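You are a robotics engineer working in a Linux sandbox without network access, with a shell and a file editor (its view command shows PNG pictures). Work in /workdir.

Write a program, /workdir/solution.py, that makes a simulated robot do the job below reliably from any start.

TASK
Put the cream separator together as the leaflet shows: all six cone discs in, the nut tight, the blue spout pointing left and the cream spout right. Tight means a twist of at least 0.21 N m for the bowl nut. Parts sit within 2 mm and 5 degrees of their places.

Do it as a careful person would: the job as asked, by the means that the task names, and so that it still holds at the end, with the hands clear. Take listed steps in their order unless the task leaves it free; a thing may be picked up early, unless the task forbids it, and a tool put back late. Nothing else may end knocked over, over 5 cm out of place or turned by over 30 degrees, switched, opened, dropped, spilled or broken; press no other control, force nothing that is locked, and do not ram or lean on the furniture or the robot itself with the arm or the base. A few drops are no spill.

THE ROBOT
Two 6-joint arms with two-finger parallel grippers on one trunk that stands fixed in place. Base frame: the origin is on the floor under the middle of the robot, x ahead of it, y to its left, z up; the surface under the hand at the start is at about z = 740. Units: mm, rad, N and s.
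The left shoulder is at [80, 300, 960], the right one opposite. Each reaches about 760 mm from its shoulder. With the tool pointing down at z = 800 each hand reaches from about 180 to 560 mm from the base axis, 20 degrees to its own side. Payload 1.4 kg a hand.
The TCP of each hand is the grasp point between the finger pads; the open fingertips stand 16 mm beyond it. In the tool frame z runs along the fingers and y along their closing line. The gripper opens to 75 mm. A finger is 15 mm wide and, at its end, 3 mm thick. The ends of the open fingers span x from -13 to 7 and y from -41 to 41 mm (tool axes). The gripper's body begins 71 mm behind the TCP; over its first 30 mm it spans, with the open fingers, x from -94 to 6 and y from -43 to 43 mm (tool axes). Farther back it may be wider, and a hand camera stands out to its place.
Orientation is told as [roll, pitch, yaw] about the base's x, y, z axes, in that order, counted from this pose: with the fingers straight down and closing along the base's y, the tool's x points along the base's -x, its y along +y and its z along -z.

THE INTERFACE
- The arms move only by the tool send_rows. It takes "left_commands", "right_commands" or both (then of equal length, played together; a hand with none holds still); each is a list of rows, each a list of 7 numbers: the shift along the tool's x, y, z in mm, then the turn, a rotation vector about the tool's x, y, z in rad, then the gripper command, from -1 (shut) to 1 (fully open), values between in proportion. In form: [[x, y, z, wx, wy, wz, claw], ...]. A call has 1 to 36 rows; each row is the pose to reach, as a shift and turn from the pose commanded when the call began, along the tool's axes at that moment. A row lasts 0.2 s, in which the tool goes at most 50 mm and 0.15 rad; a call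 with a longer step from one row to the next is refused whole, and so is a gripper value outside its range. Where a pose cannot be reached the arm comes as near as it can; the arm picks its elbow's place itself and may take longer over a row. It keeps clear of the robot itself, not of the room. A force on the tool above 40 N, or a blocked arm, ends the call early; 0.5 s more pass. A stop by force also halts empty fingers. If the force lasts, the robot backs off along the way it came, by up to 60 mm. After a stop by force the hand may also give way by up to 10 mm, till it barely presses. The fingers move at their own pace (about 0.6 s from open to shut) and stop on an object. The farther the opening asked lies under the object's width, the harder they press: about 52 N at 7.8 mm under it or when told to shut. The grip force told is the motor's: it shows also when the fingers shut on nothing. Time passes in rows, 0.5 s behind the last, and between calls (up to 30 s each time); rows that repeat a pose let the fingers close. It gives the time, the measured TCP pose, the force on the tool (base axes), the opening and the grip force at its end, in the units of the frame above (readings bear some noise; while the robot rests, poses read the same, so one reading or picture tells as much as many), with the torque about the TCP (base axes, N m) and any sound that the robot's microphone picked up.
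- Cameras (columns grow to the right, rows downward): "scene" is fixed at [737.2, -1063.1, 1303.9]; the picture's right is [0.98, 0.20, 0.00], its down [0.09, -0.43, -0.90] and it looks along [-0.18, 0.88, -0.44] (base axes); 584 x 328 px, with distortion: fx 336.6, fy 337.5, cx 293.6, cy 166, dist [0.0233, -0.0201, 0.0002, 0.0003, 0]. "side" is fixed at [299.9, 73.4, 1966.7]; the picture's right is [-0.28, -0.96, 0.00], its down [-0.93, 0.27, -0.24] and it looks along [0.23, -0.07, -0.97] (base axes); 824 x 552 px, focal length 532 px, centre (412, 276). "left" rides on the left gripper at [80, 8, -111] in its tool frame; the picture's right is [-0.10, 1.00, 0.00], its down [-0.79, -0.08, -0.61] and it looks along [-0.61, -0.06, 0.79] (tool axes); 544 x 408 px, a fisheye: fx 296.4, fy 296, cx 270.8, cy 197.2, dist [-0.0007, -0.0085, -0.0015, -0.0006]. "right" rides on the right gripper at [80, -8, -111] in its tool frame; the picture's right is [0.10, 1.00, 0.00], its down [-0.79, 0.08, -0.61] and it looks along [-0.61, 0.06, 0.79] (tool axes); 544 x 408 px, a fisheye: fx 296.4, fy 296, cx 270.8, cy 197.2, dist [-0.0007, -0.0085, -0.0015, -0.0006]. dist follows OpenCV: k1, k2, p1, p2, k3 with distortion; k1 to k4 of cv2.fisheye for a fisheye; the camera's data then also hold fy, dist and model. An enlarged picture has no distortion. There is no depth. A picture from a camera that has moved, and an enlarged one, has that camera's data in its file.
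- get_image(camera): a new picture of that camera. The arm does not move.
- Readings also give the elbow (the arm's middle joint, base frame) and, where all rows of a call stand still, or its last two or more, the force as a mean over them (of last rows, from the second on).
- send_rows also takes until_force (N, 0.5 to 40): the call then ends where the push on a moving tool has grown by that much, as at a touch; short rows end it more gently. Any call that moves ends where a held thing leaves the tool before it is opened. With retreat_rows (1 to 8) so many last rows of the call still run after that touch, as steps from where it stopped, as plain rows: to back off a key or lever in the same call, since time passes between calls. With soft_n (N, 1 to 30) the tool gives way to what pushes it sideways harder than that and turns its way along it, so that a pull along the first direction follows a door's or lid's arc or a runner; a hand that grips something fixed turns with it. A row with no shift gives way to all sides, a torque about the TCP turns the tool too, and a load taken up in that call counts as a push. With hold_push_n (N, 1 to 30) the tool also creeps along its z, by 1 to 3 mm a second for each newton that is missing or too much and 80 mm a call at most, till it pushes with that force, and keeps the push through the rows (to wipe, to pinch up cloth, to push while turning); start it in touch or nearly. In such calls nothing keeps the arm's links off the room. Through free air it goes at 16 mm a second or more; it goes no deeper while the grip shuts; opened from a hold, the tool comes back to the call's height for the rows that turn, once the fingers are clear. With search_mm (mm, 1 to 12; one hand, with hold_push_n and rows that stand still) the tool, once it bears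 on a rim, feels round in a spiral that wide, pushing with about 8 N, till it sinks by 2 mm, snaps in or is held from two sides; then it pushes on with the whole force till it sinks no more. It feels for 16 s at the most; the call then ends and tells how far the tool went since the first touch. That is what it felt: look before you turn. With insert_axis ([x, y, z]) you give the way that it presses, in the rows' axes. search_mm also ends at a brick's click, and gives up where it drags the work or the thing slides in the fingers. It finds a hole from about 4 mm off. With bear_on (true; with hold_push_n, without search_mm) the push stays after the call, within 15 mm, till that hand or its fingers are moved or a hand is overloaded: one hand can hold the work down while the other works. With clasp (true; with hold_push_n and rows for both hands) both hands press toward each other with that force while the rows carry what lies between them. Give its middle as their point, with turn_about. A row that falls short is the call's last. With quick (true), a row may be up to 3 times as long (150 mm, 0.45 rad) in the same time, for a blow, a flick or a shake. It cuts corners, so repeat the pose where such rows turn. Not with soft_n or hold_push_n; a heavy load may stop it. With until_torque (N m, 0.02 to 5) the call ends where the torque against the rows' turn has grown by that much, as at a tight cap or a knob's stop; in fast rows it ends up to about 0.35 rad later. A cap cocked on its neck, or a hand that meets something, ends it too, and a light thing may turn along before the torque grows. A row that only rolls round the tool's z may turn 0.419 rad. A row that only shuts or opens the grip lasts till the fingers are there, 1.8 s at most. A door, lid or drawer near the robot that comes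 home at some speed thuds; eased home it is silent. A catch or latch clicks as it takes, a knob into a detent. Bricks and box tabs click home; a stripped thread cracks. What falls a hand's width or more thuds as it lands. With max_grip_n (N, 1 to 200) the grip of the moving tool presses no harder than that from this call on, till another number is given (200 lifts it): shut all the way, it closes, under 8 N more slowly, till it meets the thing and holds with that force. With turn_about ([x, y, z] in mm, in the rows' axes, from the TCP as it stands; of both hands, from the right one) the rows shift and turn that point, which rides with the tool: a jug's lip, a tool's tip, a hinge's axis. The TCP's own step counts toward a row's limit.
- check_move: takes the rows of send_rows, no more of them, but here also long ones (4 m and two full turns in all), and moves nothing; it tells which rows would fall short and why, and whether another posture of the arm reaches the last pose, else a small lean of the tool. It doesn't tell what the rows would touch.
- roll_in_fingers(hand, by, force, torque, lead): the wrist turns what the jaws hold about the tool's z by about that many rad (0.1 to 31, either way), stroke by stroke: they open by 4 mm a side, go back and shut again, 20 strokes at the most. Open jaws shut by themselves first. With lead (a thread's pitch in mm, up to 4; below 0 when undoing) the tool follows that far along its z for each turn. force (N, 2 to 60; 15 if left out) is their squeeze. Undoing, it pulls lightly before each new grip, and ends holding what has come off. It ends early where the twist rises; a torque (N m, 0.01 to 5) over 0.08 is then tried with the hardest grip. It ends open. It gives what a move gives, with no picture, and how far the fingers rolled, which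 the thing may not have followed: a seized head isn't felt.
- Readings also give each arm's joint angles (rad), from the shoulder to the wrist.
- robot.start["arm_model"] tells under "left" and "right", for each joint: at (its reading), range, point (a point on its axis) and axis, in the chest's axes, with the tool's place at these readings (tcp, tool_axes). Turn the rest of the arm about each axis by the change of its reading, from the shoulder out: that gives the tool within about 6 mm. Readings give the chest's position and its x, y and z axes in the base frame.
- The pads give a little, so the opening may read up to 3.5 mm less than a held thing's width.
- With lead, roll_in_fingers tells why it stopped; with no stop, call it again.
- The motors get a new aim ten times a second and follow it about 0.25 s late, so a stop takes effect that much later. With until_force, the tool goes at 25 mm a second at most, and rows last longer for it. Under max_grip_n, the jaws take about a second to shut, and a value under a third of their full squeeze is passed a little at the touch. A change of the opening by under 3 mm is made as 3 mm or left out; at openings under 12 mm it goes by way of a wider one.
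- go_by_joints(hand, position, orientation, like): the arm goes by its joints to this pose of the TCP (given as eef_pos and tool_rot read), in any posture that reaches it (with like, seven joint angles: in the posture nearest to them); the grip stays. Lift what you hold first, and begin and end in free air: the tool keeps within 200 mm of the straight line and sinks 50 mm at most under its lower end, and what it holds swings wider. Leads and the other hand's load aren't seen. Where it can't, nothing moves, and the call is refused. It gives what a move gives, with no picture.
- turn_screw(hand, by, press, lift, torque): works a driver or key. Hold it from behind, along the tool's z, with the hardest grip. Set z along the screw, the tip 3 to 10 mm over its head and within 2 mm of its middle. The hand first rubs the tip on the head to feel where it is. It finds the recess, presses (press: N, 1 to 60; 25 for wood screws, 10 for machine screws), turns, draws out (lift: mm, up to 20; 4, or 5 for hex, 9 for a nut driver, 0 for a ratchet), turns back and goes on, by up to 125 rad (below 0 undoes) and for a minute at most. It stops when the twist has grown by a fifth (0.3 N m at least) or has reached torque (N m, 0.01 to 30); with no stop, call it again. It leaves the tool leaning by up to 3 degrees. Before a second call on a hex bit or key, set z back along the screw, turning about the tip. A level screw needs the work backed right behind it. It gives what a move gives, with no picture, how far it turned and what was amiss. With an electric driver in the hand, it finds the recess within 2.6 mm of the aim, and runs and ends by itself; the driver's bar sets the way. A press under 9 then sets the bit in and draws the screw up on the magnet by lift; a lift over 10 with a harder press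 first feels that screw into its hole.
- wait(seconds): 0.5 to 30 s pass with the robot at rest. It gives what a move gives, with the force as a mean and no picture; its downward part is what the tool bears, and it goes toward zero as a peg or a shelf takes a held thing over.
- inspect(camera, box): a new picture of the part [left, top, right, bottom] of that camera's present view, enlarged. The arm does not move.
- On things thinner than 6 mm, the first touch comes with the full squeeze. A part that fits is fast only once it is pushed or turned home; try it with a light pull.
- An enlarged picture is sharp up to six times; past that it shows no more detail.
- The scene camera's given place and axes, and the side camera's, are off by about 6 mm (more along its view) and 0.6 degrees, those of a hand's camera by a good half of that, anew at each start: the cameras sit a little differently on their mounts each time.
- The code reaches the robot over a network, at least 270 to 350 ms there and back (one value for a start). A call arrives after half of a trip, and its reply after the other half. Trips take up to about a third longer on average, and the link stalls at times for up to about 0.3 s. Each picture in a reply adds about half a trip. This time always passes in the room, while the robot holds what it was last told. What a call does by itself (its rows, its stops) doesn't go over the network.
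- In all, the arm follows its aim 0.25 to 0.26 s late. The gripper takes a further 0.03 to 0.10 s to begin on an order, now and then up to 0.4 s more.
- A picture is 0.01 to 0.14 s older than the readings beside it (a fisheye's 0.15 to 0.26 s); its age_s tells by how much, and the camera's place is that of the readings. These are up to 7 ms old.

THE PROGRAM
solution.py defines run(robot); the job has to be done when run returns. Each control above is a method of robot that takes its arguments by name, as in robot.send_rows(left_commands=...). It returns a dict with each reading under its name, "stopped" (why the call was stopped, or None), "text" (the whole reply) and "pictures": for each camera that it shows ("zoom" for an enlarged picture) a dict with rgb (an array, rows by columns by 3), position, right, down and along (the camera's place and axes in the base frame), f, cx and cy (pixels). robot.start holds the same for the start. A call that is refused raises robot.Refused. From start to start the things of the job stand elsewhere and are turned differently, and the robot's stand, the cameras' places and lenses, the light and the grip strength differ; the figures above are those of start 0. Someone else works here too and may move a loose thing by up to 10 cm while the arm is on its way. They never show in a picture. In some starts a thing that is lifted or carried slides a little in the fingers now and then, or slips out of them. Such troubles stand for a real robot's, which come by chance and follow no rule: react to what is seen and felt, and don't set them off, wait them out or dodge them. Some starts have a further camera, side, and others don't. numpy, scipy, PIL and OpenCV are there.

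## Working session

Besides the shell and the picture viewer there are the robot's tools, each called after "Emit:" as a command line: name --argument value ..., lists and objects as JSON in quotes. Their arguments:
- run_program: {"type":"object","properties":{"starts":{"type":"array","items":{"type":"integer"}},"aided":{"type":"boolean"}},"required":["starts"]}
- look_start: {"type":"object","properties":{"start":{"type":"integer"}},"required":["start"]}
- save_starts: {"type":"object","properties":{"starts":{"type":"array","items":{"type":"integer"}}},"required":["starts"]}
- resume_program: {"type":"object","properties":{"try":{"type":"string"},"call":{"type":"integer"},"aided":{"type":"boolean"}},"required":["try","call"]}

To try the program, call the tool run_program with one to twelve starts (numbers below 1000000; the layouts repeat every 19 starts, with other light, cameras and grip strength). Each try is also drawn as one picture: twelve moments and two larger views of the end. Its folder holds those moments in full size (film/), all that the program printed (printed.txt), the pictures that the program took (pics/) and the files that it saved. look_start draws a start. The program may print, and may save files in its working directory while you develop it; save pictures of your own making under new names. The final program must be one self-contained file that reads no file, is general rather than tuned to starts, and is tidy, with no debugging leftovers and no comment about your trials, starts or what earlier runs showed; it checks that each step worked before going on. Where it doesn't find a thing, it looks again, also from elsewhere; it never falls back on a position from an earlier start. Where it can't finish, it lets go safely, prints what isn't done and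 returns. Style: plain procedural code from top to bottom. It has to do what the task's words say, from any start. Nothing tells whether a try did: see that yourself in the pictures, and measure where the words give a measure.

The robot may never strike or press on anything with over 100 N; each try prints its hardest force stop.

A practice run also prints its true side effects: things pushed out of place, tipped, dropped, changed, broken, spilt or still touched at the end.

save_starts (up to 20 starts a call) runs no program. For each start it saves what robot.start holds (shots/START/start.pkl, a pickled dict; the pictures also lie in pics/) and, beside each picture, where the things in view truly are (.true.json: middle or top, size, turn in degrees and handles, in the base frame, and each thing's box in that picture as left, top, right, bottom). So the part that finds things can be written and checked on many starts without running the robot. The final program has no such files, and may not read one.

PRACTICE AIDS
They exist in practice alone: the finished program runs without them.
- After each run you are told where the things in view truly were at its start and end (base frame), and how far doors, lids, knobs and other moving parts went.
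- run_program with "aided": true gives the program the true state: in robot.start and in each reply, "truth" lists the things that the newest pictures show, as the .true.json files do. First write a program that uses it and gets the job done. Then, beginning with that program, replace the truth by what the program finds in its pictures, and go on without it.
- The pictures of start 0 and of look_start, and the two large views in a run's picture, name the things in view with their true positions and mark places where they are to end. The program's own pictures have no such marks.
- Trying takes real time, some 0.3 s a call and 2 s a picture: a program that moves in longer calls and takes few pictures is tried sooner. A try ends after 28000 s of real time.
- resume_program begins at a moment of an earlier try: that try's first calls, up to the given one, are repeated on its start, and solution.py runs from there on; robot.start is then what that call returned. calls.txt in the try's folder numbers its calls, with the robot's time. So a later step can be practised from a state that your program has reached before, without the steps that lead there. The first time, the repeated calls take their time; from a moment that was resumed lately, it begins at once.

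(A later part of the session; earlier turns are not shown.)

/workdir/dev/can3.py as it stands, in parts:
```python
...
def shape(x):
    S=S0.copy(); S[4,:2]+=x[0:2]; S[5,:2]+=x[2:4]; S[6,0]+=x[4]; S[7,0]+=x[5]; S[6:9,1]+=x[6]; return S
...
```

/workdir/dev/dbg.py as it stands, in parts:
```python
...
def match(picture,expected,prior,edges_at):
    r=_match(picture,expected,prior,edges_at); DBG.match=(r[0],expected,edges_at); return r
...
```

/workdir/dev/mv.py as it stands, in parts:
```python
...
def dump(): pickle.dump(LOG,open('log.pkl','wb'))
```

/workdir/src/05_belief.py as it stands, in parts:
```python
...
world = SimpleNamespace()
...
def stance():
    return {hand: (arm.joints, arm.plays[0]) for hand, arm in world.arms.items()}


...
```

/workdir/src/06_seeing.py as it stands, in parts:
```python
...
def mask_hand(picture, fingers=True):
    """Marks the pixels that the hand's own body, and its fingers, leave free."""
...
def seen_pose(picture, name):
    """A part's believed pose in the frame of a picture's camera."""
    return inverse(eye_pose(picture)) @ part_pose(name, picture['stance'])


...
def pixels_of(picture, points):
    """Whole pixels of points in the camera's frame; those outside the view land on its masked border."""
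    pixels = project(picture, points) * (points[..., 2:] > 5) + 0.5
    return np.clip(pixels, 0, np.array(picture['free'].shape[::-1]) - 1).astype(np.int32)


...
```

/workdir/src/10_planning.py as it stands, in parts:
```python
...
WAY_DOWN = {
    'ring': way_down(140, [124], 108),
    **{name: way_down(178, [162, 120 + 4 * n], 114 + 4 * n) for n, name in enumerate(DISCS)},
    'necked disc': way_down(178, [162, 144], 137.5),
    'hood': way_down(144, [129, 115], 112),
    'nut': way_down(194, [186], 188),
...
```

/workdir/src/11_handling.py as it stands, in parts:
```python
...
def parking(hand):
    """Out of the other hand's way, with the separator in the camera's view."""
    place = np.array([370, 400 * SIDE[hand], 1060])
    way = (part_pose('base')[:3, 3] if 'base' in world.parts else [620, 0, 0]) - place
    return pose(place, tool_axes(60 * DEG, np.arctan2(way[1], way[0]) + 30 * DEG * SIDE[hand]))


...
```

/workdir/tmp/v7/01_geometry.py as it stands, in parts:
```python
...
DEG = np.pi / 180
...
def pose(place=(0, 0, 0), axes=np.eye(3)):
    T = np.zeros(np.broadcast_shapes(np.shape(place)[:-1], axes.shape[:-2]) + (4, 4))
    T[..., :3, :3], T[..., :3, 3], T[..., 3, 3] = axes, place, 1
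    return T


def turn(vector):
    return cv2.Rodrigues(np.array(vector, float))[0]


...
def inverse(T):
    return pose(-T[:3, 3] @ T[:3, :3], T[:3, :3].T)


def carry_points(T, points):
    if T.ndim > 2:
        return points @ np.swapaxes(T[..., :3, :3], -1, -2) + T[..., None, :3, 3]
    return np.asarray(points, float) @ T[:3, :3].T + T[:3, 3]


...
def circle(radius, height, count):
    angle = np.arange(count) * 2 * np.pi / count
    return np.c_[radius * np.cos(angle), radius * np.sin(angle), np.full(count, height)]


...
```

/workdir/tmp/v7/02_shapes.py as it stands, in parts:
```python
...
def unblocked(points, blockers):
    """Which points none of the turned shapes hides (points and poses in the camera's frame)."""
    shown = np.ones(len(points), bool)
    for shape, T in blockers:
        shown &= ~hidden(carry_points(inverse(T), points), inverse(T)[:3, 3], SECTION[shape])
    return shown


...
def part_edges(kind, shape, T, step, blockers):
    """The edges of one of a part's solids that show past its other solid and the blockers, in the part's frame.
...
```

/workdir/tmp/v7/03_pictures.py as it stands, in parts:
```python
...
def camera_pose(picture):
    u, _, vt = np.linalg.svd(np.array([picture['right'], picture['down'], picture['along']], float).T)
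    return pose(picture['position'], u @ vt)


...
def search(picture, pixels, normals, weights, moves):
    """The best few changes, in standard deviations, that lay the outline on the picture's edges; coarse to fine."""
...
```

View /workdir/runs/063_start197/film.png

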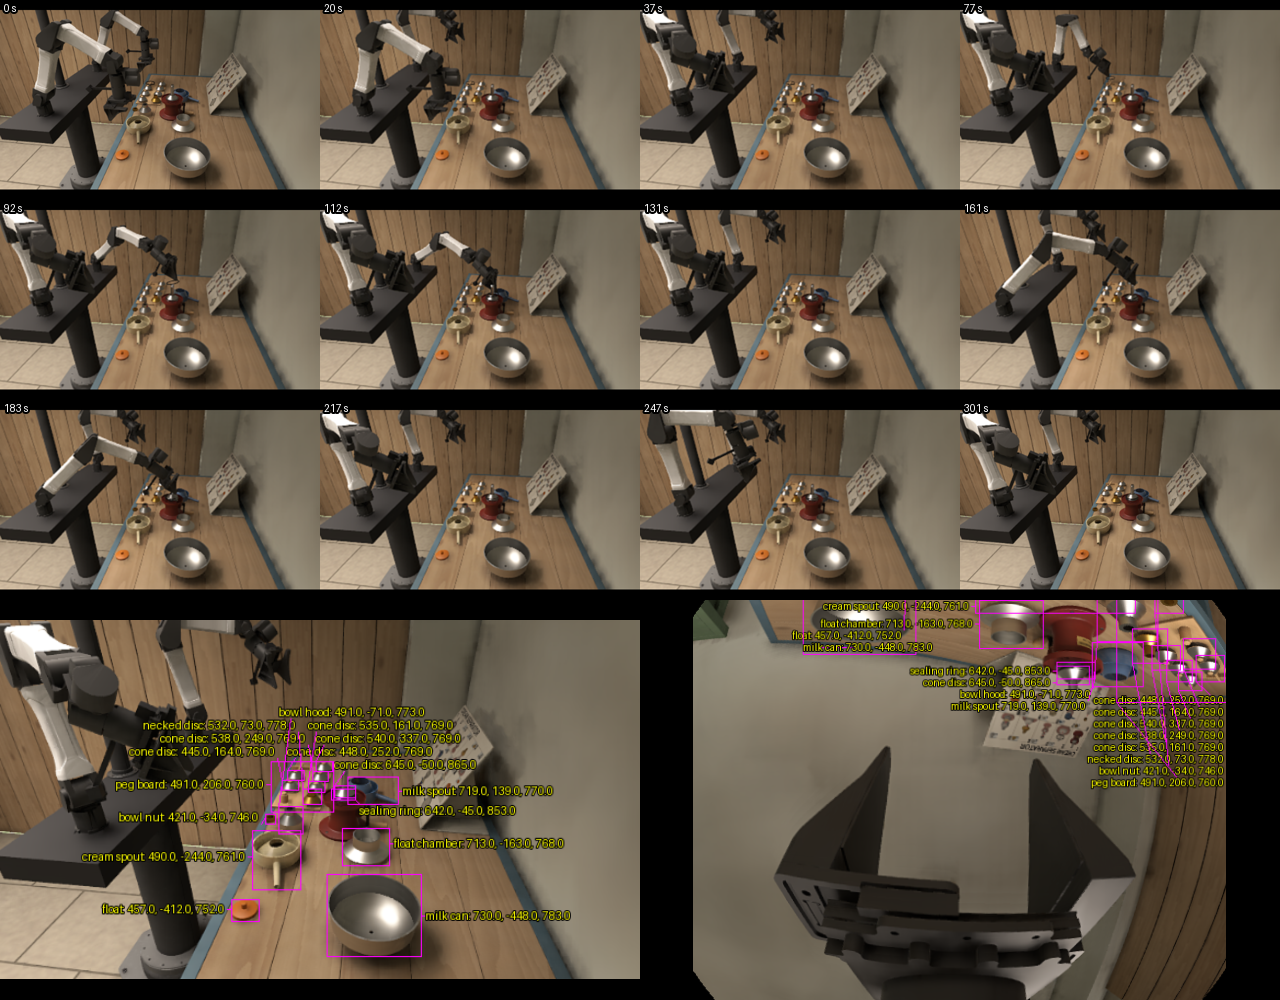

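View /workdir/runs/063_start186/film.png

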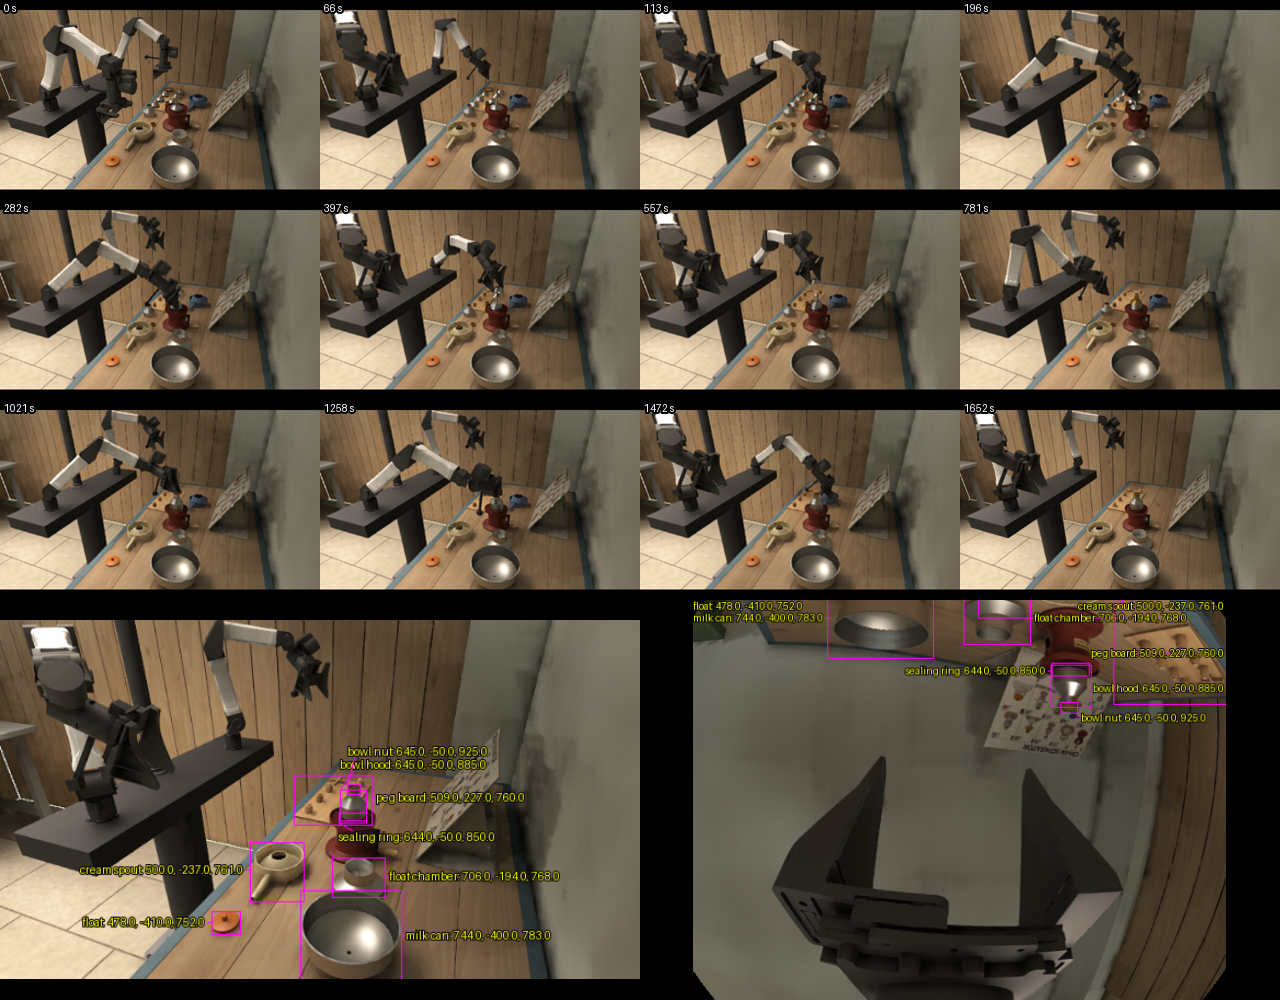

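```bash
cd /workdir && cut -c1-170 runs/063_start197/calls.txt | sed -n 25,100p; cat dev/mk.sh; cat dev/full.py | head -120
```

```text
25 85.3 s send_rows
26 87.7 s send_rows
27 88.0 s inspect
28 89.0 s inspect
29 91.6 s send_rows
30 93.9 s send_rows
31 98.0 s send_rows
32 98.3 s inspect
33 99.4 s inspect
34 102.0 s send_rows
35 104.3 s send_rows
36 106.6 s send_rows
37 109.0 s send_rows
38 111.7 s send_rows
39 113.4 s send_rows
40 115.2 s send_rows
41 118.2 s send_rows
42 124.1 s send_rows
43 124.5 s inspect
44 131.1 s send_rows
45 137.8 s send_rows
46 138.2 s get_image
47 141.6 s send_rows
48 141.9 s inspect
49 145.3 s send_rows
50 148.6 s send_rows
51 152.1 s send_rows
52 152.5 s inspect
53 160.7 s send_rows
54 161.1 s inspect
55 162.0 s inspect
56 164.7 s send_rows
57 167.8 s send_rows
58 168.1 s inspect
59 169.0 s inspect
60 172.3 s send_rows
61 176.2 s send_rows
62 177.9 s send_rows
63 179.6 s send_rows
64 182.7 s send_rows
65 183.0 s inspect
66 183.9 s inspect
67 187.0 s send_rows
68 187.3 s get_image
69 190.7 s send_rows
70 191.0 s inspect
71 193.7 s send_rows
72 196.1 s send_rows
73 198.4 s send_rows
74 200.9 s send_rows
75 204.2 s send_rows
76 208.0 s send_rows
77 209.1 s go_by_joints
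78 211.2 s send_rows
79 217.3 s send_rows
80 222.8 s send_rows
81 223.1 s get_image
82 228.0 s send_rows
83 228.3 s get_image
84 232.2 s send_rows
85 232.6 s get_image
86 236.5 s send_rows
87 241.8 s send_rows
88 242.1 s get_image
89 247.0 s send_rows
90 247.4 s get_image
91 251.3 s send_rows
92 251.7 s get_image
93 257.3 s send_rows
94 263.9 s send_rows
95 264.2 s get_image
96 270.9 s send_rows
97 276.7 s send_rows
98 277.0 s get_image
99 300.4 s send_rows
#!/bin/bash
cd /workdir
cat src/[0-9]*.py dev/dbg.py "$@" > solution.py
# ---- tracing of the whole job
DBG.save=True
def _pl(r,name):
    if r is not None:
        G=upright(part_pose(name))@r.grip; say('PLAN',name,r.hand,'tilt %.0f head %.0f cost %.1f'%(np.arccos(-G[2,2])/DEG,np.arctan2(G[1,2],G[0,2])/DEG,r.cost),'spot',None if r.spot is None else short(r.spot),'slack %.0f'%joints_for(r.hand,G)[1])
    else: say('PLAN',name,'NONE')
watched('plan',_pl)
watched('set_grip',lambda r,h,o,f=200: o==0 and tell(h,'gripped'))
watched('lower',lambda r,h,n,y,z: tell(h,'lowered %s to %.0f is %.1f off %s lean %.1f'%(r,z,foot_of(n),part_pose(n)[:2,3]-on_axis(foot_of(n))[:2,3],lean_of(part_pose(n))/DEG)))
_follow=follow
def follow(hand,path,forces=None,opening=None,free=False,**o):
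    r=_follow(hand,path,forces,opening,free,**o)
    if forces is not None: tell(hand,('stroke' if o else 'wiggled')+' %s'%r)
    return r
def _si(r,h,n,T):
    say('SITS',n,'%.2f'%miss(n),*((local_pose(n)[:3,3],'lean %.1f yaw %.1f'%(lean_of(local_pose(n))/DEG,yaw_of(local_pose(n))/DEG)) if n in world.parts else ()))
    if DBG.truth: say('TRUTH',' | '.join('%s %s z%.0f t%s%s'%(k,T[:2,3],T[2,3],t['tilt'],' y%s'%t['yaw'] if 'spout' in k or k=='nut' else '') for k,T,t in true_things(DBG.truth) if np.linalg.norm(T[:2,3]-part_pose('base')[:2,3])<25 and (k==kind_of(n) or k in('hood','nut','necked disc') or ORDER.index(n)>10>1 and k not in('disc','ring'))),'axis',on_axis(WAY_DOWN[n].seat)[:3,3])
    if ORDER.index(n)>10: say('STACK',*[local_pose(o)[:2,3] for o in ORDER[10:] if o in world.parts and world.parts[o].on=='base'])
watched('check_seat',_si)
def _held(tag,n):
    T=inverse(part_pose('base'))@part_pose(n); say(tag,n,T[:3,3],'axis',T[:2,2]/DEG,*(['yaw %.1f'%(yaw_of(T)/DEG)] if n in POINTING else []))
watched('line_up',lambda r,h,n,*a:_held('lined',n))
_let_go=let_go
def let_go(h,n): _held('LETGO',n); _let_go(h,n)
watched('plan_drawing',lambda r,n,d:say('DRAW',n,short(r),*(() if r is None else ('tilt %.0f'%(np.arccos(-r.grip[2,2])/DEG),'from',part_pose(n)[:3,3]))))
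def _ti(r):
    if DBG.truth: say('TRUTH',[t for t in DBG.truth if 'nut' in t['name']])
watched('tighten',_ti)
watched('ring_shows',lambda r,h:say('RING',r))
watched('dip',lambda r,h,T:_held('dip',held_by(h)))
watched('poise',lambda r,h,n,*a:(_held('poised',n),say('opening',opening_for(n))))
watched('sink',lambda r,h,d:_held('sunk %.0f'%d,held_by(h)))
watched('turn_spout',lambda r,n,v:DBG.quiet or say('TURNED',n,v.argmax()*2,'%.2f %.2f'%(v.max(),v[0])))
def _ro(r,h,g,o):
    poses=np.array([T for a,b in zip([tool_pose(h)]+r,r) for T in between(a,b,15,0.1)]); n=held_by(h); balls=np.vstack(hand_balls(h,o)+((part_balls(kind_of(n),local_pose(n)),) if n else ()))
    g=gap(poses,balls,obstacles()); m=reach_margin(h,poses).min()
    if g.min()<10 or m<0: say('route',h[0],[tuple(T[:3,3].round().astype(int).tolist()) for T in r],'gap %.0f (ends %.0f %.0f) reach %.1f'%(g.min(),g[0],g[-1],m))
watched('route',_ro)
for n in ('take','set_on','set_down','tighten','find_again','draw_near','make_ready','put_aside','cup_near'): traced(n)
traced('first_look',quiet=True,after=lambda r:say('missing',[n for n in ORDER if n not in world.parts]))
traced('find_missing',quiet=True)
traced('install',before=lambda n:(checkpoint(n+' clock %.0f'%DBG.clock)))
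_run=run
def run(robot):
    t0=time.strftime('%H:%M'); _run(Counted(robot)); say('END clock',DBG.clock); print('calls',DBG.calls,'clock',DBG.clock,'wall',t0,time.strftime('%H:%M'))
_pin=pin
def pin(n,h):
    a=local_pose(n); _pin(n,h)
    if world.parts[n].on=='base' and ORDER.index(n)>9: say('PIN',n,a[:3,3]-[0,0,h],a[:2,2]/DEG,'>',local_pose(n)[:2,3])
traced('find_tube',after=lambda r,n:say('TUBE',world.tube_seen))
_run2=run
def run(robot):
    _run2(robot)
    import resource; say('PEAK',resource.getrusage(0).ru_maxrss//1024)
    say('FINAL',*['%s %s'%(o,local_pose(o)[:2,3]) for o in ORDER[10:] if o in world.parts and world.parts[o].on=='base'])
watched('gauge',lambda r,h,ns:say('gauge',*[x[0] for x in h],ns[-1],None if r is None else np.round(r,2).tolist()))
traced('centre')
_anchor=anchor
def anchor(h):
    a=world.arms[h]; before=a.read; _anchor(h); d=difference(a.read,before); say('ANCHOR',h,'moved',d[:3],d[3:]/DEG,'adrift',a.adrift)
```

```bash
cd /workdir && ls runs/063_start197/pics | grep png | tr '\n' ' '; echo; sed -n '/^5[0-9][0-9] /p' runs/063_start186/calls.txt | awk '{printf "%s:%s:%s ", $1,$2,substr($4,1,4)}'; echo; ls runs/063_start186/pics | grep png | tail -32 | tr '\n' ' '; ls dev | tr '\n' ' '
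```

```text
000_left.png 000_right.png 000_scene.png 000_side.png 005_left.png 008_left.png 010_left.png 014_right.png 017_right.png 019_right.png 024_left.png 026_zoom.png 032_zoom.png 036_zoom.png 037_zoom.png 043_zoom.png 044_zoom.png 057_zoom.png 061_right.png 064_zoom.png 069_zoom.png 072_zoom.png 073_zoom.png 076_zoom.png 077_zoom.png 085_zoom.png 086_zoom.png 088_right.png 090_zoom.png 104_left.png 106_left.png 109_left.png 112_right.png 115_right.png 117_right.png 121_left.png 124_right.png 
500:1367.8:get_ 501:1372.8:send 502:1373.2:get_ 503:1377.1:send 504:1377.5:get_ 505:1393.0:send 506:1398.8:send 507:1399.1:get_ 508:1402.5:send 509:1402.9:get_ 510:1406.6:send 511:1408.3:send 512:1411.0:send 513:1412.2:go_b 514:1413.9:send 515:1419.4:send 516:1419.8:get_ 517:1421.4:wait 518:1426.1:send 519:1426.5:get_ 520:1430.5:send 521:1430.8:get_ 522:1434.8:send 523:1440.2:send 524:1440.5:get_ 525:1445.5:send 526:1445.9:get_ 527:1449.8:send 528:1450.2:get_ 529:1459.8:send 530:1465.5:send 531:1465.9:get_ 532:1469.3:send 533:1469.7:get_ 534:1472.4:send 535:1475.8:send 536:1477.5:send 537:1481.0:send 538:1481.4:get_ 539:1489.4:send 540:1496.3:send 541:1500.1:send 542:1501.8:send 543:1505.0:send 544:1511.5:send 545:1517.5:send 546:1517.8:get_ 547:1521.2:send 548:1521.6:get_ 549:1524.3:send 550:1527.6:send 551:1530.0:send 552:1531.7:send 553:1535.2:send 554:1535.5:get_ 555:1539.4:send 556:1540.5:go_b 557:1542.3:send 558:1547.8:send 559:1553.3:send 560:1553.7:get_ 561:1558.5:send 562:1559.0:get_ 563:1562.9:send 564:1563.3:get_ 565:1567.3:send 566:1572.6:send 567:1573.0:get_ 568:1577.9:send 569:1578.3:get_ 570:1582.2:send 571:1582.5:get_ 572:1598.3:send 573:1603.7:send 574:1604.1:get_ 575:1609.5:send 576:1609.8:get_ 577:1613.8:send 578:1614.1:get_ 579:1619.2:send 580:1624.5:send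 581:1625.0:get_ 582:1630.3:send 583:1630.7:get_ 584:1634.7:send 585:1635.0:get_ 586:1652.3:send 
547_left.png 549_left.png 551_left.png 554_right.png 556_right.png 558_right.png 562_left.png 564_left.png 571_left.png 574_left.png 576_left.png 579_right.png 581_right.png 583_right.png 586_left.png 588_left.png 594_left.png 602_right.png 604_right.png 610_right.png 617_left.png 619_left.png 621_left.png 624_right.png 626_right.png 628_right.png 631_left.png 633_left.png 635_left.png 638_right.png 640_right.png 642_right.png armfit.py armreg.py armreg2.py base.py bias.py calib.py can1.py can2.py can3.py canfit.py col.py core.py dbg.py dep.py det1.py det2.py det3.py det4.py det5.py det6.py det7.py drop.py e1.py e2.py e3.py fal1.py fal2.py fal3.py fal4.py fal5.py fing.py fl1.py fl2.py fl3.py floatfit.py fr.py full.py h11.py kin.py lag.py lag2.py lay.py lead.py match.py meas1.py meas2.py meas3.py mk.sh mv.py mv2.py mv3.py mv4.py nest.py nest2.py nosave.py nx.py off1.py off2.py off3.py over.txt plan1.py plan2.py plot.py rc.py res.py s1.py s2.py sagfit.py shape.py short.py show.py st1.py st2.py st3.py st4.py st5.py sub.py t1.py t2.py t3.py tip.py tip2.py top.py tub1.py tub2.py tub3.py tub4.py tub5.py tub6.py tube.py tx.py up.py wall.py watch.py x0.py x1.py x2.py x3.py x4.py x5.py x6.py x7.py x8.py x9.py y1.py y2.py y3.py y4.py y5.py y6.py y7.py 
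```

```bash
cd /workdir && cat > /tmp/mont.py <<'E'
import sys,cv2,numpy as np
out,w,cols=sys.argv[1],int(sys.argv[2]),int(sys.argv[3]); ims=[]
for f in sys.argv[4:]:
    im=cv2.imread(f); im=cv2.resize(im,(w,int(w*im.shape[0]/im.shape[1])),interpolation=cv2.INTER_AREA)
    im=cv2.rotate(im,cv2.ROTATE_180) if 'scene' not in f and 'film' not in f and 'side' not in f else im
    c=np.zeros((w,w,3),np.uint8); c[:im.shape[0]]=im[:w]; cv2.putText(c,f.split('/')[-1][:-4],(3,14),0,0.5,(0,255,255),1); ims.append(c)
h=max(max(np.flatnonzero(i.any((1,2))))+1 for i in ims); ims=[i[:h] for i in ims]
while len(ims)%cols: ims.append(ims[0]*0)
cv2.imwrite(out,np.vstack([np.hstack(ims[i:i+cols]) for i in range(0,len(ims),cols)]))
E
P=runs/063_start197/pics; python /tmp/mont.py tmp/m1.png 320 4 $P/043_zoom.png $P/044_zoom.png $P/057_zoom.png $P/072_zoom.png $P/073_zoom.png $P/076_zoom.png $P/085_zoom.png $P/086_zoom.png $P/090_zoom.png $P/088_right.png $P/121_left.png $P/124_right.png
P=runs/063_start186/pics; python /tmp/mont.py tmp/m2.png 420 3 $P/562_left.png $P/564_left.png $P/571_left.png $P/586_left.png $P/588_left.png $P/594_left.png $P/602_right.png $P/604_right.png $P/610_right.png; sed -n '/^4[6-9][0-9] /p' runs/063_start186/calls.txt | awk '{printf "%s:%s:%s ", $1,$2,substr($4,1,4)}'
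```

```text
460:1273.3:send 461:1277.9:send 462:1281.0:send 463:1282.5:send 464:1283.6:go_b 465:1285.3:send 466:1286.9:send 467:1287.3:insp 468:1288.3:insp 469:1290.8:send 470:1293.9:send 471:1295.5:send 472:1296.6:go_b 473:1298.3:send 474:1300.0:send 475:1300.5:insp 476:1301.5:insp 477:1304.7:send 478:1313.4:send 479:1318.9:send 480:1319.2:get_ 481:1322.5:send 482:1323.0:insp 483:1325.6:send 484:1327.9:send 485:1331.2:send 486:1333.0:send 487:1336.5:send 488:1336.9:insp 489:1340.4:send 490:1341.5:go_b 491:1343.2:send 492:1348.2:send 493:1348.5:get_ 494:1353.5:send 495:1354.0:get_ 496:1357.9:send 497:1358.3:get_ 498:1362.2:send 499:1367.5:send 
```

View /workdir/tmp/m1.png

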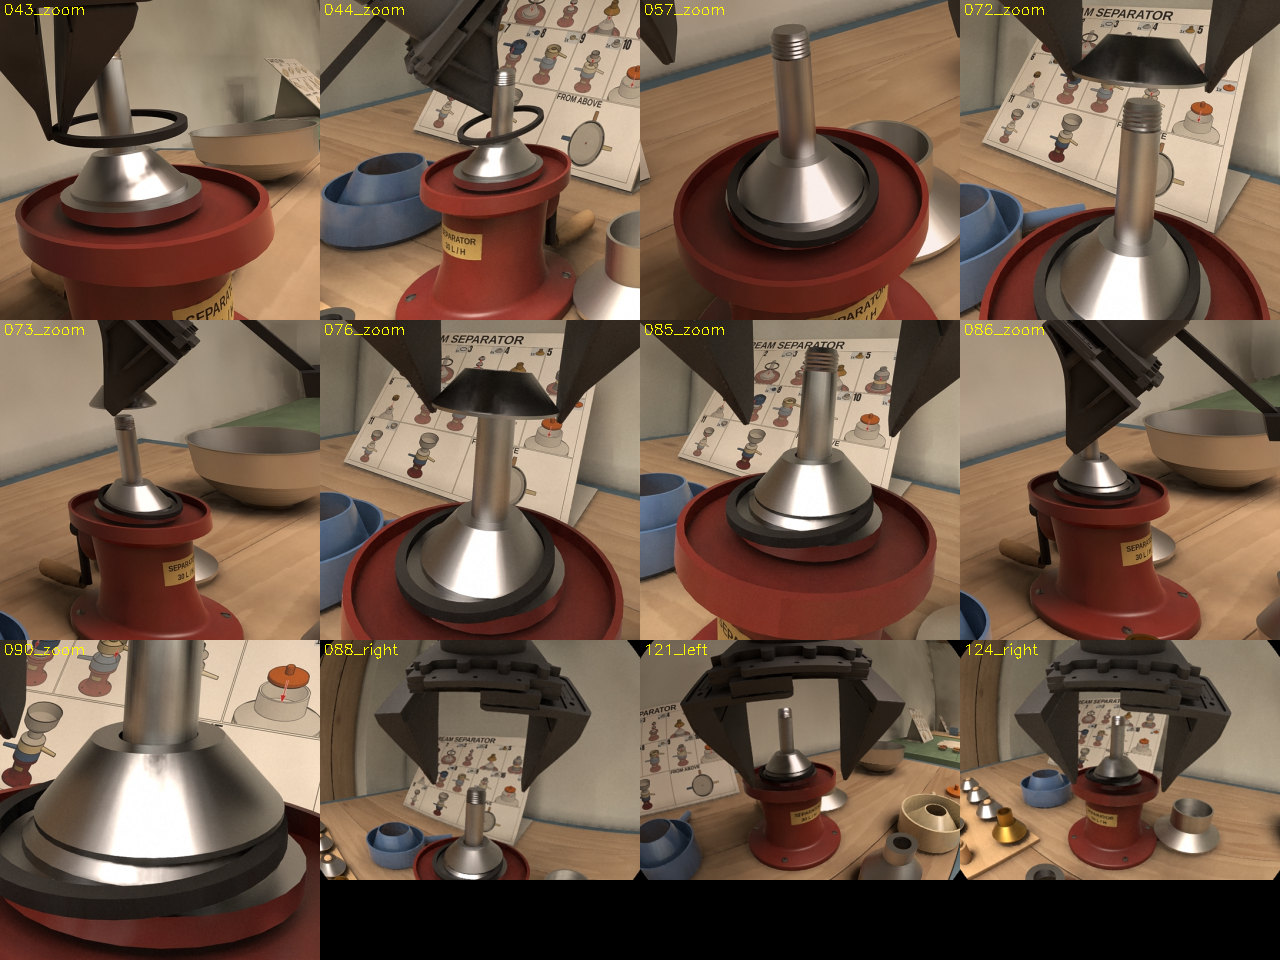

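View /workdir/tmp/m2.png

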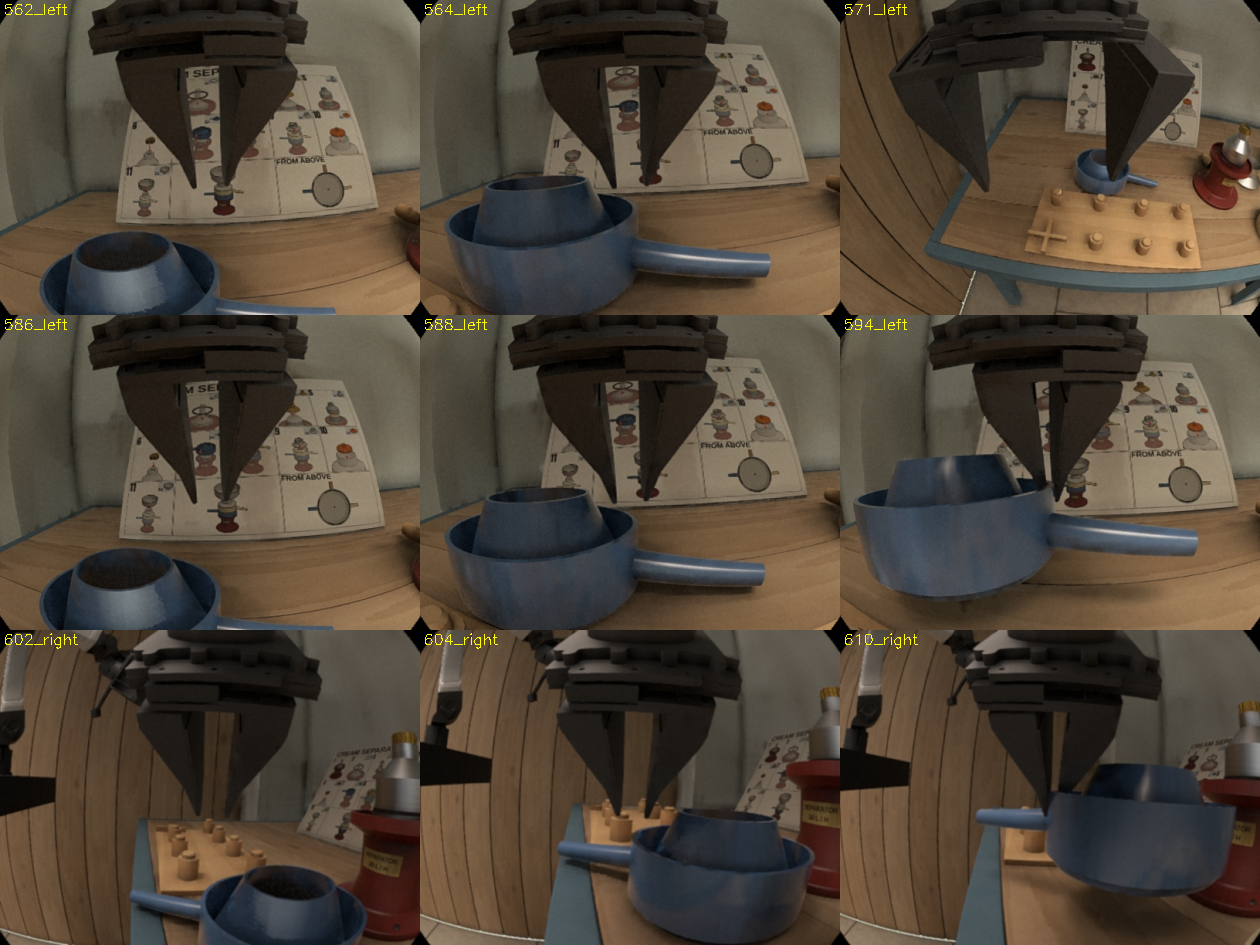

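```bash
cd /workdir && for d in runs/0[3-6]*_start*; do n=$(grep -c "left the fingers" $d/printed.txt 2>/dev/null); [ "${n:-0}" -gt 0 ] && echo "$(basename $d): $(grep 'left the fingers' $d/printed.txt | sed 's/The //; s/ has left.*//' | cut -c1-30 | tr '\n' ',')"; done | tail -50; cat dev/dbg.py | cut -c1-220 | head -90
```

```text
030_start39: disc,
030_start42: nut,can,
035_start39: nut,
044_start61: chamber,
044_start85: chamber,
046_start94: cream spout,
048_start121: float,
049_start142: hood,
049_start145: necked disc,
050_start154: milk spout,
052_start143: nut,milk spout,
056_start172: ring,
056_start184: hood,
057_start3: necked disc,
058_start10: disc,
058_start3: hood,nut,
058_start4: hood,disc,
058_start7: disc,necked disc,hood,
061_start0: hood,
061_start20: disc,hood,
061_start31: disc,
061_start32: disc,
061_start6: hood,disc,disc,
061_start9: hood,
062_start177: can,
062_start179: milk spout,
063_start183: hood,hood,
063_start186: hood,milk spout,milk spout,milk spout,
063_start197: disc,
# ---- development aids (never part of the final program)
import pickle, time, functools
NAME={'sealing ring':'ring','cone disc':'disc','bowl hood':'hood','bowl nut':'nut','float chamber':'chamber','milk can':'can'}
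DBG=SimpleNamespace(n=0,save=True,quiet=False,moves=False,log=[],calls=0,last=None,lines=[],depth=0,echo=False,clock=0,truth=False)
np.set_printoptions(suppress=True,precision=1,linewidth=170)
def say(*a):
    line=' '.join(str(x) for x in a); DBG.lines.append('[%d] '%DBG.calls+'  '*DBG.depth+line)
    if DBG.echo: print(DBG.lines[-1])
    else: open('trace.txt','a').write(DBG.lines[-1]+'\n')
def true_things(tr):
    out=[]
    for t in tr:
        k=NAME.get(t['name'],t['name'])
        if k not in SECTION: continue
        y=t['yaw']*DEG; c=np.array(t['centre'][:2])
        if k.endswith('spout'): c=c-37*np.array([np.cos(y),np.sin(y)])
        out.append([k,pose([*c,t['foot_top_z'][0]],spin(2,y)),t])
    return out
_match=match
def match(picture,expected,prior,edges_at):
    r=_match(picture,expected,prior,edges_at); DBG.match=(r[0],expected,edges_at); return r
_refine=refine
def refine(picture,T,expected,prior,edges_at):
    r=_refine(picture,T,expected,prior,edges_at); DBG.match=(r[0],expected,edges_at); return r
_observe=observe_solid
def observe_solid(picture,name,shape,need):
    fit=_observe(picture,name,shape,need); T,E,edges_at=DBG.match
    if DBG.quiet: return fit
    DBG.n+=1; W=eye_pose(picture)@T
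    say('see#%d'%DBG.n,picture['hand'][0],'z' if picture.get('model') is None else 'w',name+'-tube'*(shape=='tube'),'fit %.2f'%fit,'OK' if fit>=need else 'NO','at',W[:3,3],'axis',W[:2,2]/DEG,*(['yaw %.1f'%(yaw_of(W)/DEG)
    if DBG.save:
        im=(255*(picture['rgb']/255.)**0.7).astype(np.uint8)
        for u in drawn(picture,T,edges_at(T,5))[0]: cv2.circle(im,(int(u[0]*8),int(u[1]*8)),6,(0,255,0) if fit>=need else (255,0,0),-1,cv2.LINE_AA,3)
        im=np.ascontiguousarray(im[::-1,::-1]); cv2.putText(im,'%d %s %.2f'%(DBG.n,name,fit),(4,16),0,0.55,(255,255,0),1)
        cv2.imwrite('see_%03d.jpg'%DBG.n,im[...,::-1],[1,80])
    return fit
def tell(hand,what=''):
    a=world.arms[hand]; T=tool_pose(hand)
    say(what,hand[0],'tcp',T[:3,3],'open %.1f'%a.opening,'F',np.array(DBG.last[hand+'_ft_force']))
def truth_now(*kinds):
    r=world.robot.get_image(camera='side' if 'side' in world.robot.start['pictures'] else 'scene')
    for k,T,t in true_things(r.get('truth',[])):
        if k in kinds: say('TRUE',k,T[:3,3],'top',t['foot_top_z'][1],'tilt',t['tilt'],'yaw',t['yaw'])
def snap(tag,cam='scene',X=None,half=25):
    p=world.robot.start['pictures'][cam]; c=project(p,carry_points(inverse(camera_pose(p)),np.array(X,float)))
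    im=world.robot.inspect(camera=cam,box=[int(c[0]-half),int(c[1]-half),int(c[0]+half),int(c[1]+half)])['pictures']['zoom']['rgb']
    cv2.imwrite('snap_%s.jpg'%tag,(255*(im/255.)**0.7).astype(np.uint8)[...,::-1])
def checkpoint(tag):
    d={k:v for k,v in vars(world).items() if k!='robot'}; d['_start']=world.robot.start; d['_calls']=DBG.calls
    d['_start']={k:v for k,v in d['_start'].items() if k!='pictures'}|{'pictures':{c:{k:v for k,v in p.items() if k!='rgb'} for c,p in d['_start']['pictures'].items()}}
    pickle.dump(d,open('world_%03d.pkl'%DBG.calls,'wb')); say('CHECKPOINT',tag)
class Counted:
    def __init__(s,robot,start=None): s.r=robot; s.start=start or robot.start; s.Refused=robot.Refused
    def __getattr__(s,k):
        f=getattr(s.r,k)
        def g(**kw):
            try: r=f(**kw)
            except s.Refused as e: say('REFUSED',k,e); raise
            DBG.calls+=1; DBG.last=r if 'left_ft_force' in r else DBG.last; DBG.clock=r.get('clock',DBG.clock)
            if r.get('truth'): DBG.truth=r['truth']
            if r.get('stopped'): say('STOPPED',r['stopped'])
            if 'out of reach' in r.get('text',''): say('SHORT',[l for l in r['text'].split('\n') if 'out of reach' in l][0][:200])
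            if r.get('sound'): say('SOUND',r['sound'])
            if k=='wait': say('wait')
            return r
        return g
def restore(robot,path):
    d=pickle.load(open(path,'rb')); DBG.calls=d.pop('_calls'); st=d.pop('_start'); vars(world).update(d); world.robot=Counted(robot,st)
    if 'left_eef_pos' in robot.start: note(robot.start)
def short(x):
    if isinstance(x,SimpleNamespace): return '{'+' '.join('%s=%s'%(k,'%.0f'%(v/DEG) if k in('tilt','heading','slant') else short(v)) for k,v in vars(x).items())+'}'
    if isinstance(x,np.ndarray): return '<%s y%.0f>'%(x[:3,3].round(),yaw_of(x)/DEG) if x.shape==(4,4) else str(x) if x.size<8 else '..'
    if isinstance(x,(float,np.floating)): return '%.1f'%x
    if isinstance(x,(list,tuple)): return '('+','.join(short(v) for v in x[:4])+')'
    if isinstance(x,dict): return '..'
    return getattr(x,'__name__',None) or str(x)
def traced(name,quiet=False,after=None,before=None):
    if name not in globals(): return
    f=globals()[name]
    def g(*a,**k):
        if before: before(*a,**k)
        say('>',name,*map(short,a)); DBG.depth+=1; q=DBG.quiet; DBG.quiet=q or quiet
        try: r=f(*a,**k)
        finally: DBG.depth-=1; DBG.quiet=q
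        if r is not None: say('<',name,short(r))
        if after: after(r,*a,**k)
        return r
    globals()[name]=g
def watched(name,after):
    if name not in globals(): return
```

```bash
cd /workdir && cat dev/tip.py | cut -c1-220; cat dev/nosave.py; cat runs/063_start197/pics/057_zoom.json; ls runs/063_start197 runs/062_start177 | head -30 | tr '\n' ' '; grep -n -B12 -A3 "left the tool" runs/062_start179/trace.txt | cut -c1-220
```

```text
DBG.save=False
traced('set_upright'); traced('find_fallen',quiet=True,after=lambda r,p,n:say('FALLEN',n,*((part_pose(n)[:3,3],'lean %.0f az %.0f'%(lean_of(part_pose(n))/DEG,np.arctan2(part_pose(n)[1,2],part_pose(n)[0,2])/DEG)) if n in 
def _pr(s,n):
    if s is None: say('RIGHTING NONE')
    else:
        E=s.end@inverse(s.grip); say('RIGHTING',s.hand,'cost %.1f'%s.cost,'pick',joints_for(s.hand,part_pose(n)@s.grip)[0]/DEG,'end',joints_for(s.hand,s.end)[0]/DEG,E[:3,3],'lean %.0f'%(lean_of(E)/DEG))
watched('plan_righting',_pr)
def where(name,tag):
    r=world.robot.get_image(camera='scene'); out=[]
    for k,T,t in true_things(r.get('truth',[])):
        if k==kind_of(name) and (k!='disc' or abs(t['centre'][2]-769)>1.5): out.append('%s tilt %s'%(t['centre'],t['tilt']))
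    say('TRUE',tag,name,out); print(tag,name,out,time.strftime('%H:%M'))
def run(robot):
    robot=Counted(robot); start_belief(robot); first_look(); dice=np.random.default_rng(int(abs(part_pose('can')[0,3])*1000))
    sets=[(('hood',85),('disc 1',105),('disc 2',0)),(('disc 1',0),('hood',85),('disc 2',105))]
    for name,lean in sets[int(part_pose('base')[0,3]>620)]:
        if name not in world.parts: continue
        step=plan(name)
        if step is None or not take(step.hand,name,step.grip): continue
        hand,kind=step.hand,kind_of(name); grip=inverse(local_pose(name)); things=obstacles(name)
        if lean:
            spots=[s for s,c in free_spots(name,things) if c.min()<0.25 and abs(s[1,3]+50)<260 and s[0,3]<600]
            ends=np.array([s@lying(kind,lean*DEG,yaw,h)@pose(axes=spin(2,t))@grip for s in [spots[i] for i in dice.permutation(len(spots))[:12]] for yaw in TURNS[::3] for t in TURNS[::3] for h in (8,35)])
            c=thrust_effort(hand,kind,ends,things); ok=np.flatnonzero(c<1.5)
            if not len(ok): say('no tipping'); put_aside(hand,name); continue
            end=ends[dice.choice(ok)]; carry(hand,name,raised(end,40)); move(hand,end,step=10)
        else:
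            carry(hand,name,shifted(tool_pose(hand),[14,10,30]))
        lose(hand,name); move(hand,tool_pose(hand)@pose([0,0,-40]),step=12); move(hand,drawn_in(hand,raised(tool_pose(hand),50))); park(hand)
        where(name,'tipped'); checkpoint('tipped '+name)
        step=make_ready(name); where(name,'ready %s'%(step is not None))
DBG.save=False
traced('set_upright'); traced('find_fallen',quiet=True,after=lambda r,p,n:say('FALLEN',n,*((part_pose(n)[:3,3],'lean %.0f az %.0f'%(lean_of(part_pose(n))/DEG,np.arctan2(part_pose(n)[1,2],part_pose(n)[0,2])/DEG)) if n in world.parts else ('none',))))
{"position": [443.5, 72.2, 1010.3], "right": [0.5397, 0.8418, -0.0017], "down": [0.2542, -0.161, 0.9537], "along": [0.8026, -0.5152, -0.3009], "f": 916.2, "cx": 233.9, "cy": 565.9, "age_s": 0.245}runs/062_start177: calls.txt film film.png pics printed.txt solution.py trace.txt world_016.pkl world_044.pkl world_068.pkl world_093.pkl world_118.pkl world_142.pkl world_174.pkl world_205.pkl world_232.pkl world_256.pkl world_409.pkl world_445.pkl world_533.pkl world_579.pkl world_608.pkl  runs/063_start197: calls.txt film film.png pics printed.txt 511-[441]     > find_tube milk spout
512-[441]     TUBE {'cream spout', 'milk spout'}
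513-[441]     PLAN milk spout left tilt 50 head -54 cost 2.8 spot None slack 106
514-[441]   < make_ready {hand=left grip=<[-18.  57.  39.] y20> cost=2.8 spot=None}
515-[441]   > take left milk spout <[-18.  57.  39.] y20>
516-[443]     see#270 l w milk spout fit 0.67 OK at [651.4 180.1 741.1] axis [ 0.1 -0.2] yaw 106.1 inno [0.9 1.9 2.5]
517-[445]     see#271 l z milk spout fit 0.71 OK at [652.  179.4 741. ] axis [-0.  -0.1] yaw 106.1 inno [0.1 0.2 1.4]
518-[445]     see#272 l z milk spout-tube fit 0.66 OK at [653.8 178.3 740. ] axis [0.1 0.4] yaw 101.9 inno [ 1.1 -1.3  2.6]
519-[448]     gripped l tcp [600.7 148.4 780.1] open 4.4 F [0.7 0.  1.4]
520-[450]     see#273 l z milk spout fit 0.79 OK at [653.7 176.5 781.8] axis [-0.5 -0.3] yaw 100.4 inno [-0.2  1.   2.1]
521-[450]   < take True
522-[450]   > set_on left milk spout
523:[451]     STOPPED stopped in row 7 (left hand): the held thing left the tool; the commanded pose is now the measured one
524-[452]     ANCHOR left moved [ 0.1 -0.4  0.1] [-0.1 -0.1 -0.1] adrift False
525-[453]   < set_on False
526-[453]   > make_ready milk spout
```

```bash
cd /workdir && cat dev/fal4.py | head -20 | cut -c1-200; cat > dev/rg1.py <<'E'
import glob,json,re,sys,pickle,os
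exec(''.join(open(f).read() for f in sorted(glob.glob('/workdir/src/[0-9]*.py'))))
from PIL import Image
def askew(offset):
    return pose([*offset, WAY_DOWN['ring'].seat + 0.6 * np.linalg.norm(offset)], turn([-offset[1] / 40, offset[0] / 40, 0]))
def load(f):
    p=json.load(open(f[:-4]+'.json')); p['rgb']=np.array(Image.open(f).convert('RGB')); return p
def scores(picture,base):
    shade=cv2.blur(picture['rgb'],(3,3)).max(2)/np.median(picture['rgb'])
    dark=picture['free']/(1+(shade/TH)**6)
    surface=np.vstack([circle(r,z,48) for r,z in ((32.2,4),(35.4,4),(36,0.7),(36,3))])
    offs=np.vstack([np.zeros((1,3))]+[circle(d,0,12+2*d) for d in range(2,15,2)])[:,:2]; out=[]
    for o in offs:
        P=carry_points(base@askew(o),surface); x,y=pixels_of(picture,P[unblocked(P,[('base',base)])]).T
        out.append(dark[y,x].mean())
    return offs,np.array(out)
cases=[]
if os.path.exists('/tmp/rg.pkl'): cases=pickle.load(open('/tmp/rg.pkl','rb'))
else:
  for d in sorted(glob.glob('/workdir/runs/04[4-9]_start*')+glob.glob('/workdir/runs/05[0-6]_start*')+glob.glob('/workdir/runs/062_start*')):
    if not os.path.exists(d+'/trace.txt'): continue
    m=re.search(r'\[(\d+)\] CHECKPOINT disc 1',open(d+'/trace.txt').read())
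    if not m or not os.path.exists(d+'/world_%03d.pkl'%int(m[1])): continue
    w=pickle.load(open(d+'/world_%03d.pkl'%int(m[1]),'rb')); vars(world).update(w)
    best=None
    for f in sorted(glob.glob(d+'/pics/0*_zoom.png'))[:16]:
        pos=np.array(json.load(open(f[:-4]+'.json'))['position'])
        for h,a in world.arms.items():
            if np.linalg.norm((a.read@a.mount)[:3,3]-a.bias-pos)<1.5 and np.linalg.norm(a.read[:3,3]-parking(h)[:3,3])>60: best=f,h
    if not best: continue
    p=dict(load(best[0]),hand=best[1],stance=stance(),opening=75); mask_hand(p)
    cases.append((best[0],p['free'],seen_pose(p,'base')))
  f='/workdir/runs/063_start197/pics/057_zoom.png'; p=dict(load(f),hand='left',stance=stance(),opening=75); mask_hand(p)
  E=inverse(camera_pose(p))@pose([645,-50,740]); prior=np.diag([10,10,10,1.5*DEG,1.5*DEG,1.5*DEG])**2
  for _ in range(2):
    E,_,fit=match(p,E,prior,lambda T,px:part_edges('base','base',T,px*np.linalg.norm(T[:3,3])/p['f'],[])); print('fit',fit)
  cases.append((f,p['free'],E)); pickle.dump(cases,open('/tmp/rg.pkl','wb'))
TH=float(sys.argv[1])
for f,free,B in cases:
    p=load(f); p['free']=free; o,s=scores(p,B); k=s.argmax()
    print(f.split('/')[3][4:],'%.2f %.2f'%(s[0],s[k]),o[k].round(0).astype(int),end=' | ')
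E
time python dev/rg1.py 0.6
```

```text
import glob,sys,time,pickle
exec(''.join(open(f).read() for f in sorted(glob.glob('/workdir/src/[0-9]*.py'))))
np.set_printoptions(suppress=True,precision=0,linewidth=170)
d,pics,tr=pickle.load(open('/workdir/runs/057_start4/survey.pkl','rb')); vars(world).update(d)
def show(n,T):
    believe(n,None,T,spread_of(1,1,1)); t=time.time(); s=plan_righting(n)
    if s is None: print(n,T[:3,3],'lean %.0f az %.0f'%(lean_of(T)/DEG,np.arctan2(T[1,2],T[0,2])/DEG),'NONE','%.0f s'%(time.time()-t))
    else:
        E=s.end@inverse(s.grip)
        print(n,T[:3,3],'lean %.0f az %4.0f'%(lean_of(T)/DEG,np.arctan2(T[1,2],T[0,2])/DEG),s.hand[0],'cost %.1f'%s.cost,'pick',joints_for(s.hand,T@s.grip)[0]/DEG,'end',joints_for(s.hand,s.end)[0]/DEG
    del world.parts[n]
if sys.argv[1]=='a':
    for az in range(0,360,45): show('hood',shifted(lying('hood',117*DEG,az*DEG,TABLE),[450,-60,0]))
    for az in range(0,360,90): show('hood',shifted(lying('hood',117*DEG,az*DEG,TABLE),[590,-330,0]))
    for az in range(0,180,60): show('nut',shifted(lying('nut',90*DEG,az*DEG,TABLE),[450,-60,0]))
else:
    for az in range(0,360,60): show('disc 1',shifted(lying('disc',32*DEG,az*DEG,BOARD_TOP),[416+5*np.cos(az*DEG),154+5*np.sin(az*DEG),0]))
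    show('disc 1',shifted(lying('disc',180*DEG,0,BOARD_TOP),[460,105,0])); show('disc 1',shifted(lying('disc',180*DEG,0,TABLE),[460,-105,0]))
    for az in range(0,360,90): show('necked disc',shifted(lying('necked disc',117*DEG,az*DEG,TABLE),[450,-60,0]))
    for az in range(0,360,120): show('necked disc',shifted(lying('necked disc',32*DEG,az*DEG,BOARD_TOP),[494,56,0]))
fit 0.8223326975982547
fit 0.822607401866709
start61 0.69 0.69 [0 0] | start68 0.75 0.75 [0 0] | start70 0.80 0.80 [0 0] | start71 0.70 0.78 [-4 -1] | start72 0.75 0.75 [0 0] | start77 0.79 0.79 [0 0] | start83 0.87 0.87 [-1  2] | start85 0.85 0.85 [0 0] | start100 0.82 0.82 [0 0] | start102 0.86 0.86 [0 0] | start105 0.84 0.84 [0 0] | start108 0.88 0.88 [0 0] | start110 0.77 0.77 [0 0] | start94 0.82 0.82 [0 0] | start96 0.82 0.82 [0 0] | start98 0.77 0.77 [0 0] | start113 0.85 0.85 [0 0] | start115 0.81 0.81 [0 0] | start117 0.81 0.81 [0 0] | start121 0.82 0.82 [0 0] | start124 0.74 0.74 [0 0] | start126 0.77 0.78 [-2  0] | start130 0.78 0.78 [0 0] | start131 0.90 0.90 [0 0] | start137 0.74 0.74 [0 0] | start138 0.75 0.75 [0 0] | start140 0.84 0.84 [0 0] | start141 0.78 0.78 [0 0] | start142 0.72 0.72 [0 0] | start143 0.82 0.82 [0 0] | start144 0.82 0.82 [0 0] | start145 0.73 0.74 [0 2] | start153 0.80 0.80 [0 0] | start165 0.78 0.78 [0 0] | start143 0.81 0.81 [0 0] | start153 0.84 0.84 [0 0] | start165 0.82 0.82 [0 0] | start168 0.81 0.81 [0 0] | start169 0.89 0.89 [0 0] | start170 0.62 0.62 [0 0] | start173 0.76 0.77 [-1  2] | start175 0.69 0.69 [0 0] | start176 0.77 0.77 [0 0] | start177 0.71 0.71 [0 0] | start179 0.70 0.70 [0 0] | start180 0.84 0.84 [0 0] | start182 0.83 0.83 [0 0] | start184 0.82 0.82 [0 0] | start197 0.59 0.66 [-4  1] | real	0m8.748s
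user	0m8.148s
sys	0m0.528s
```

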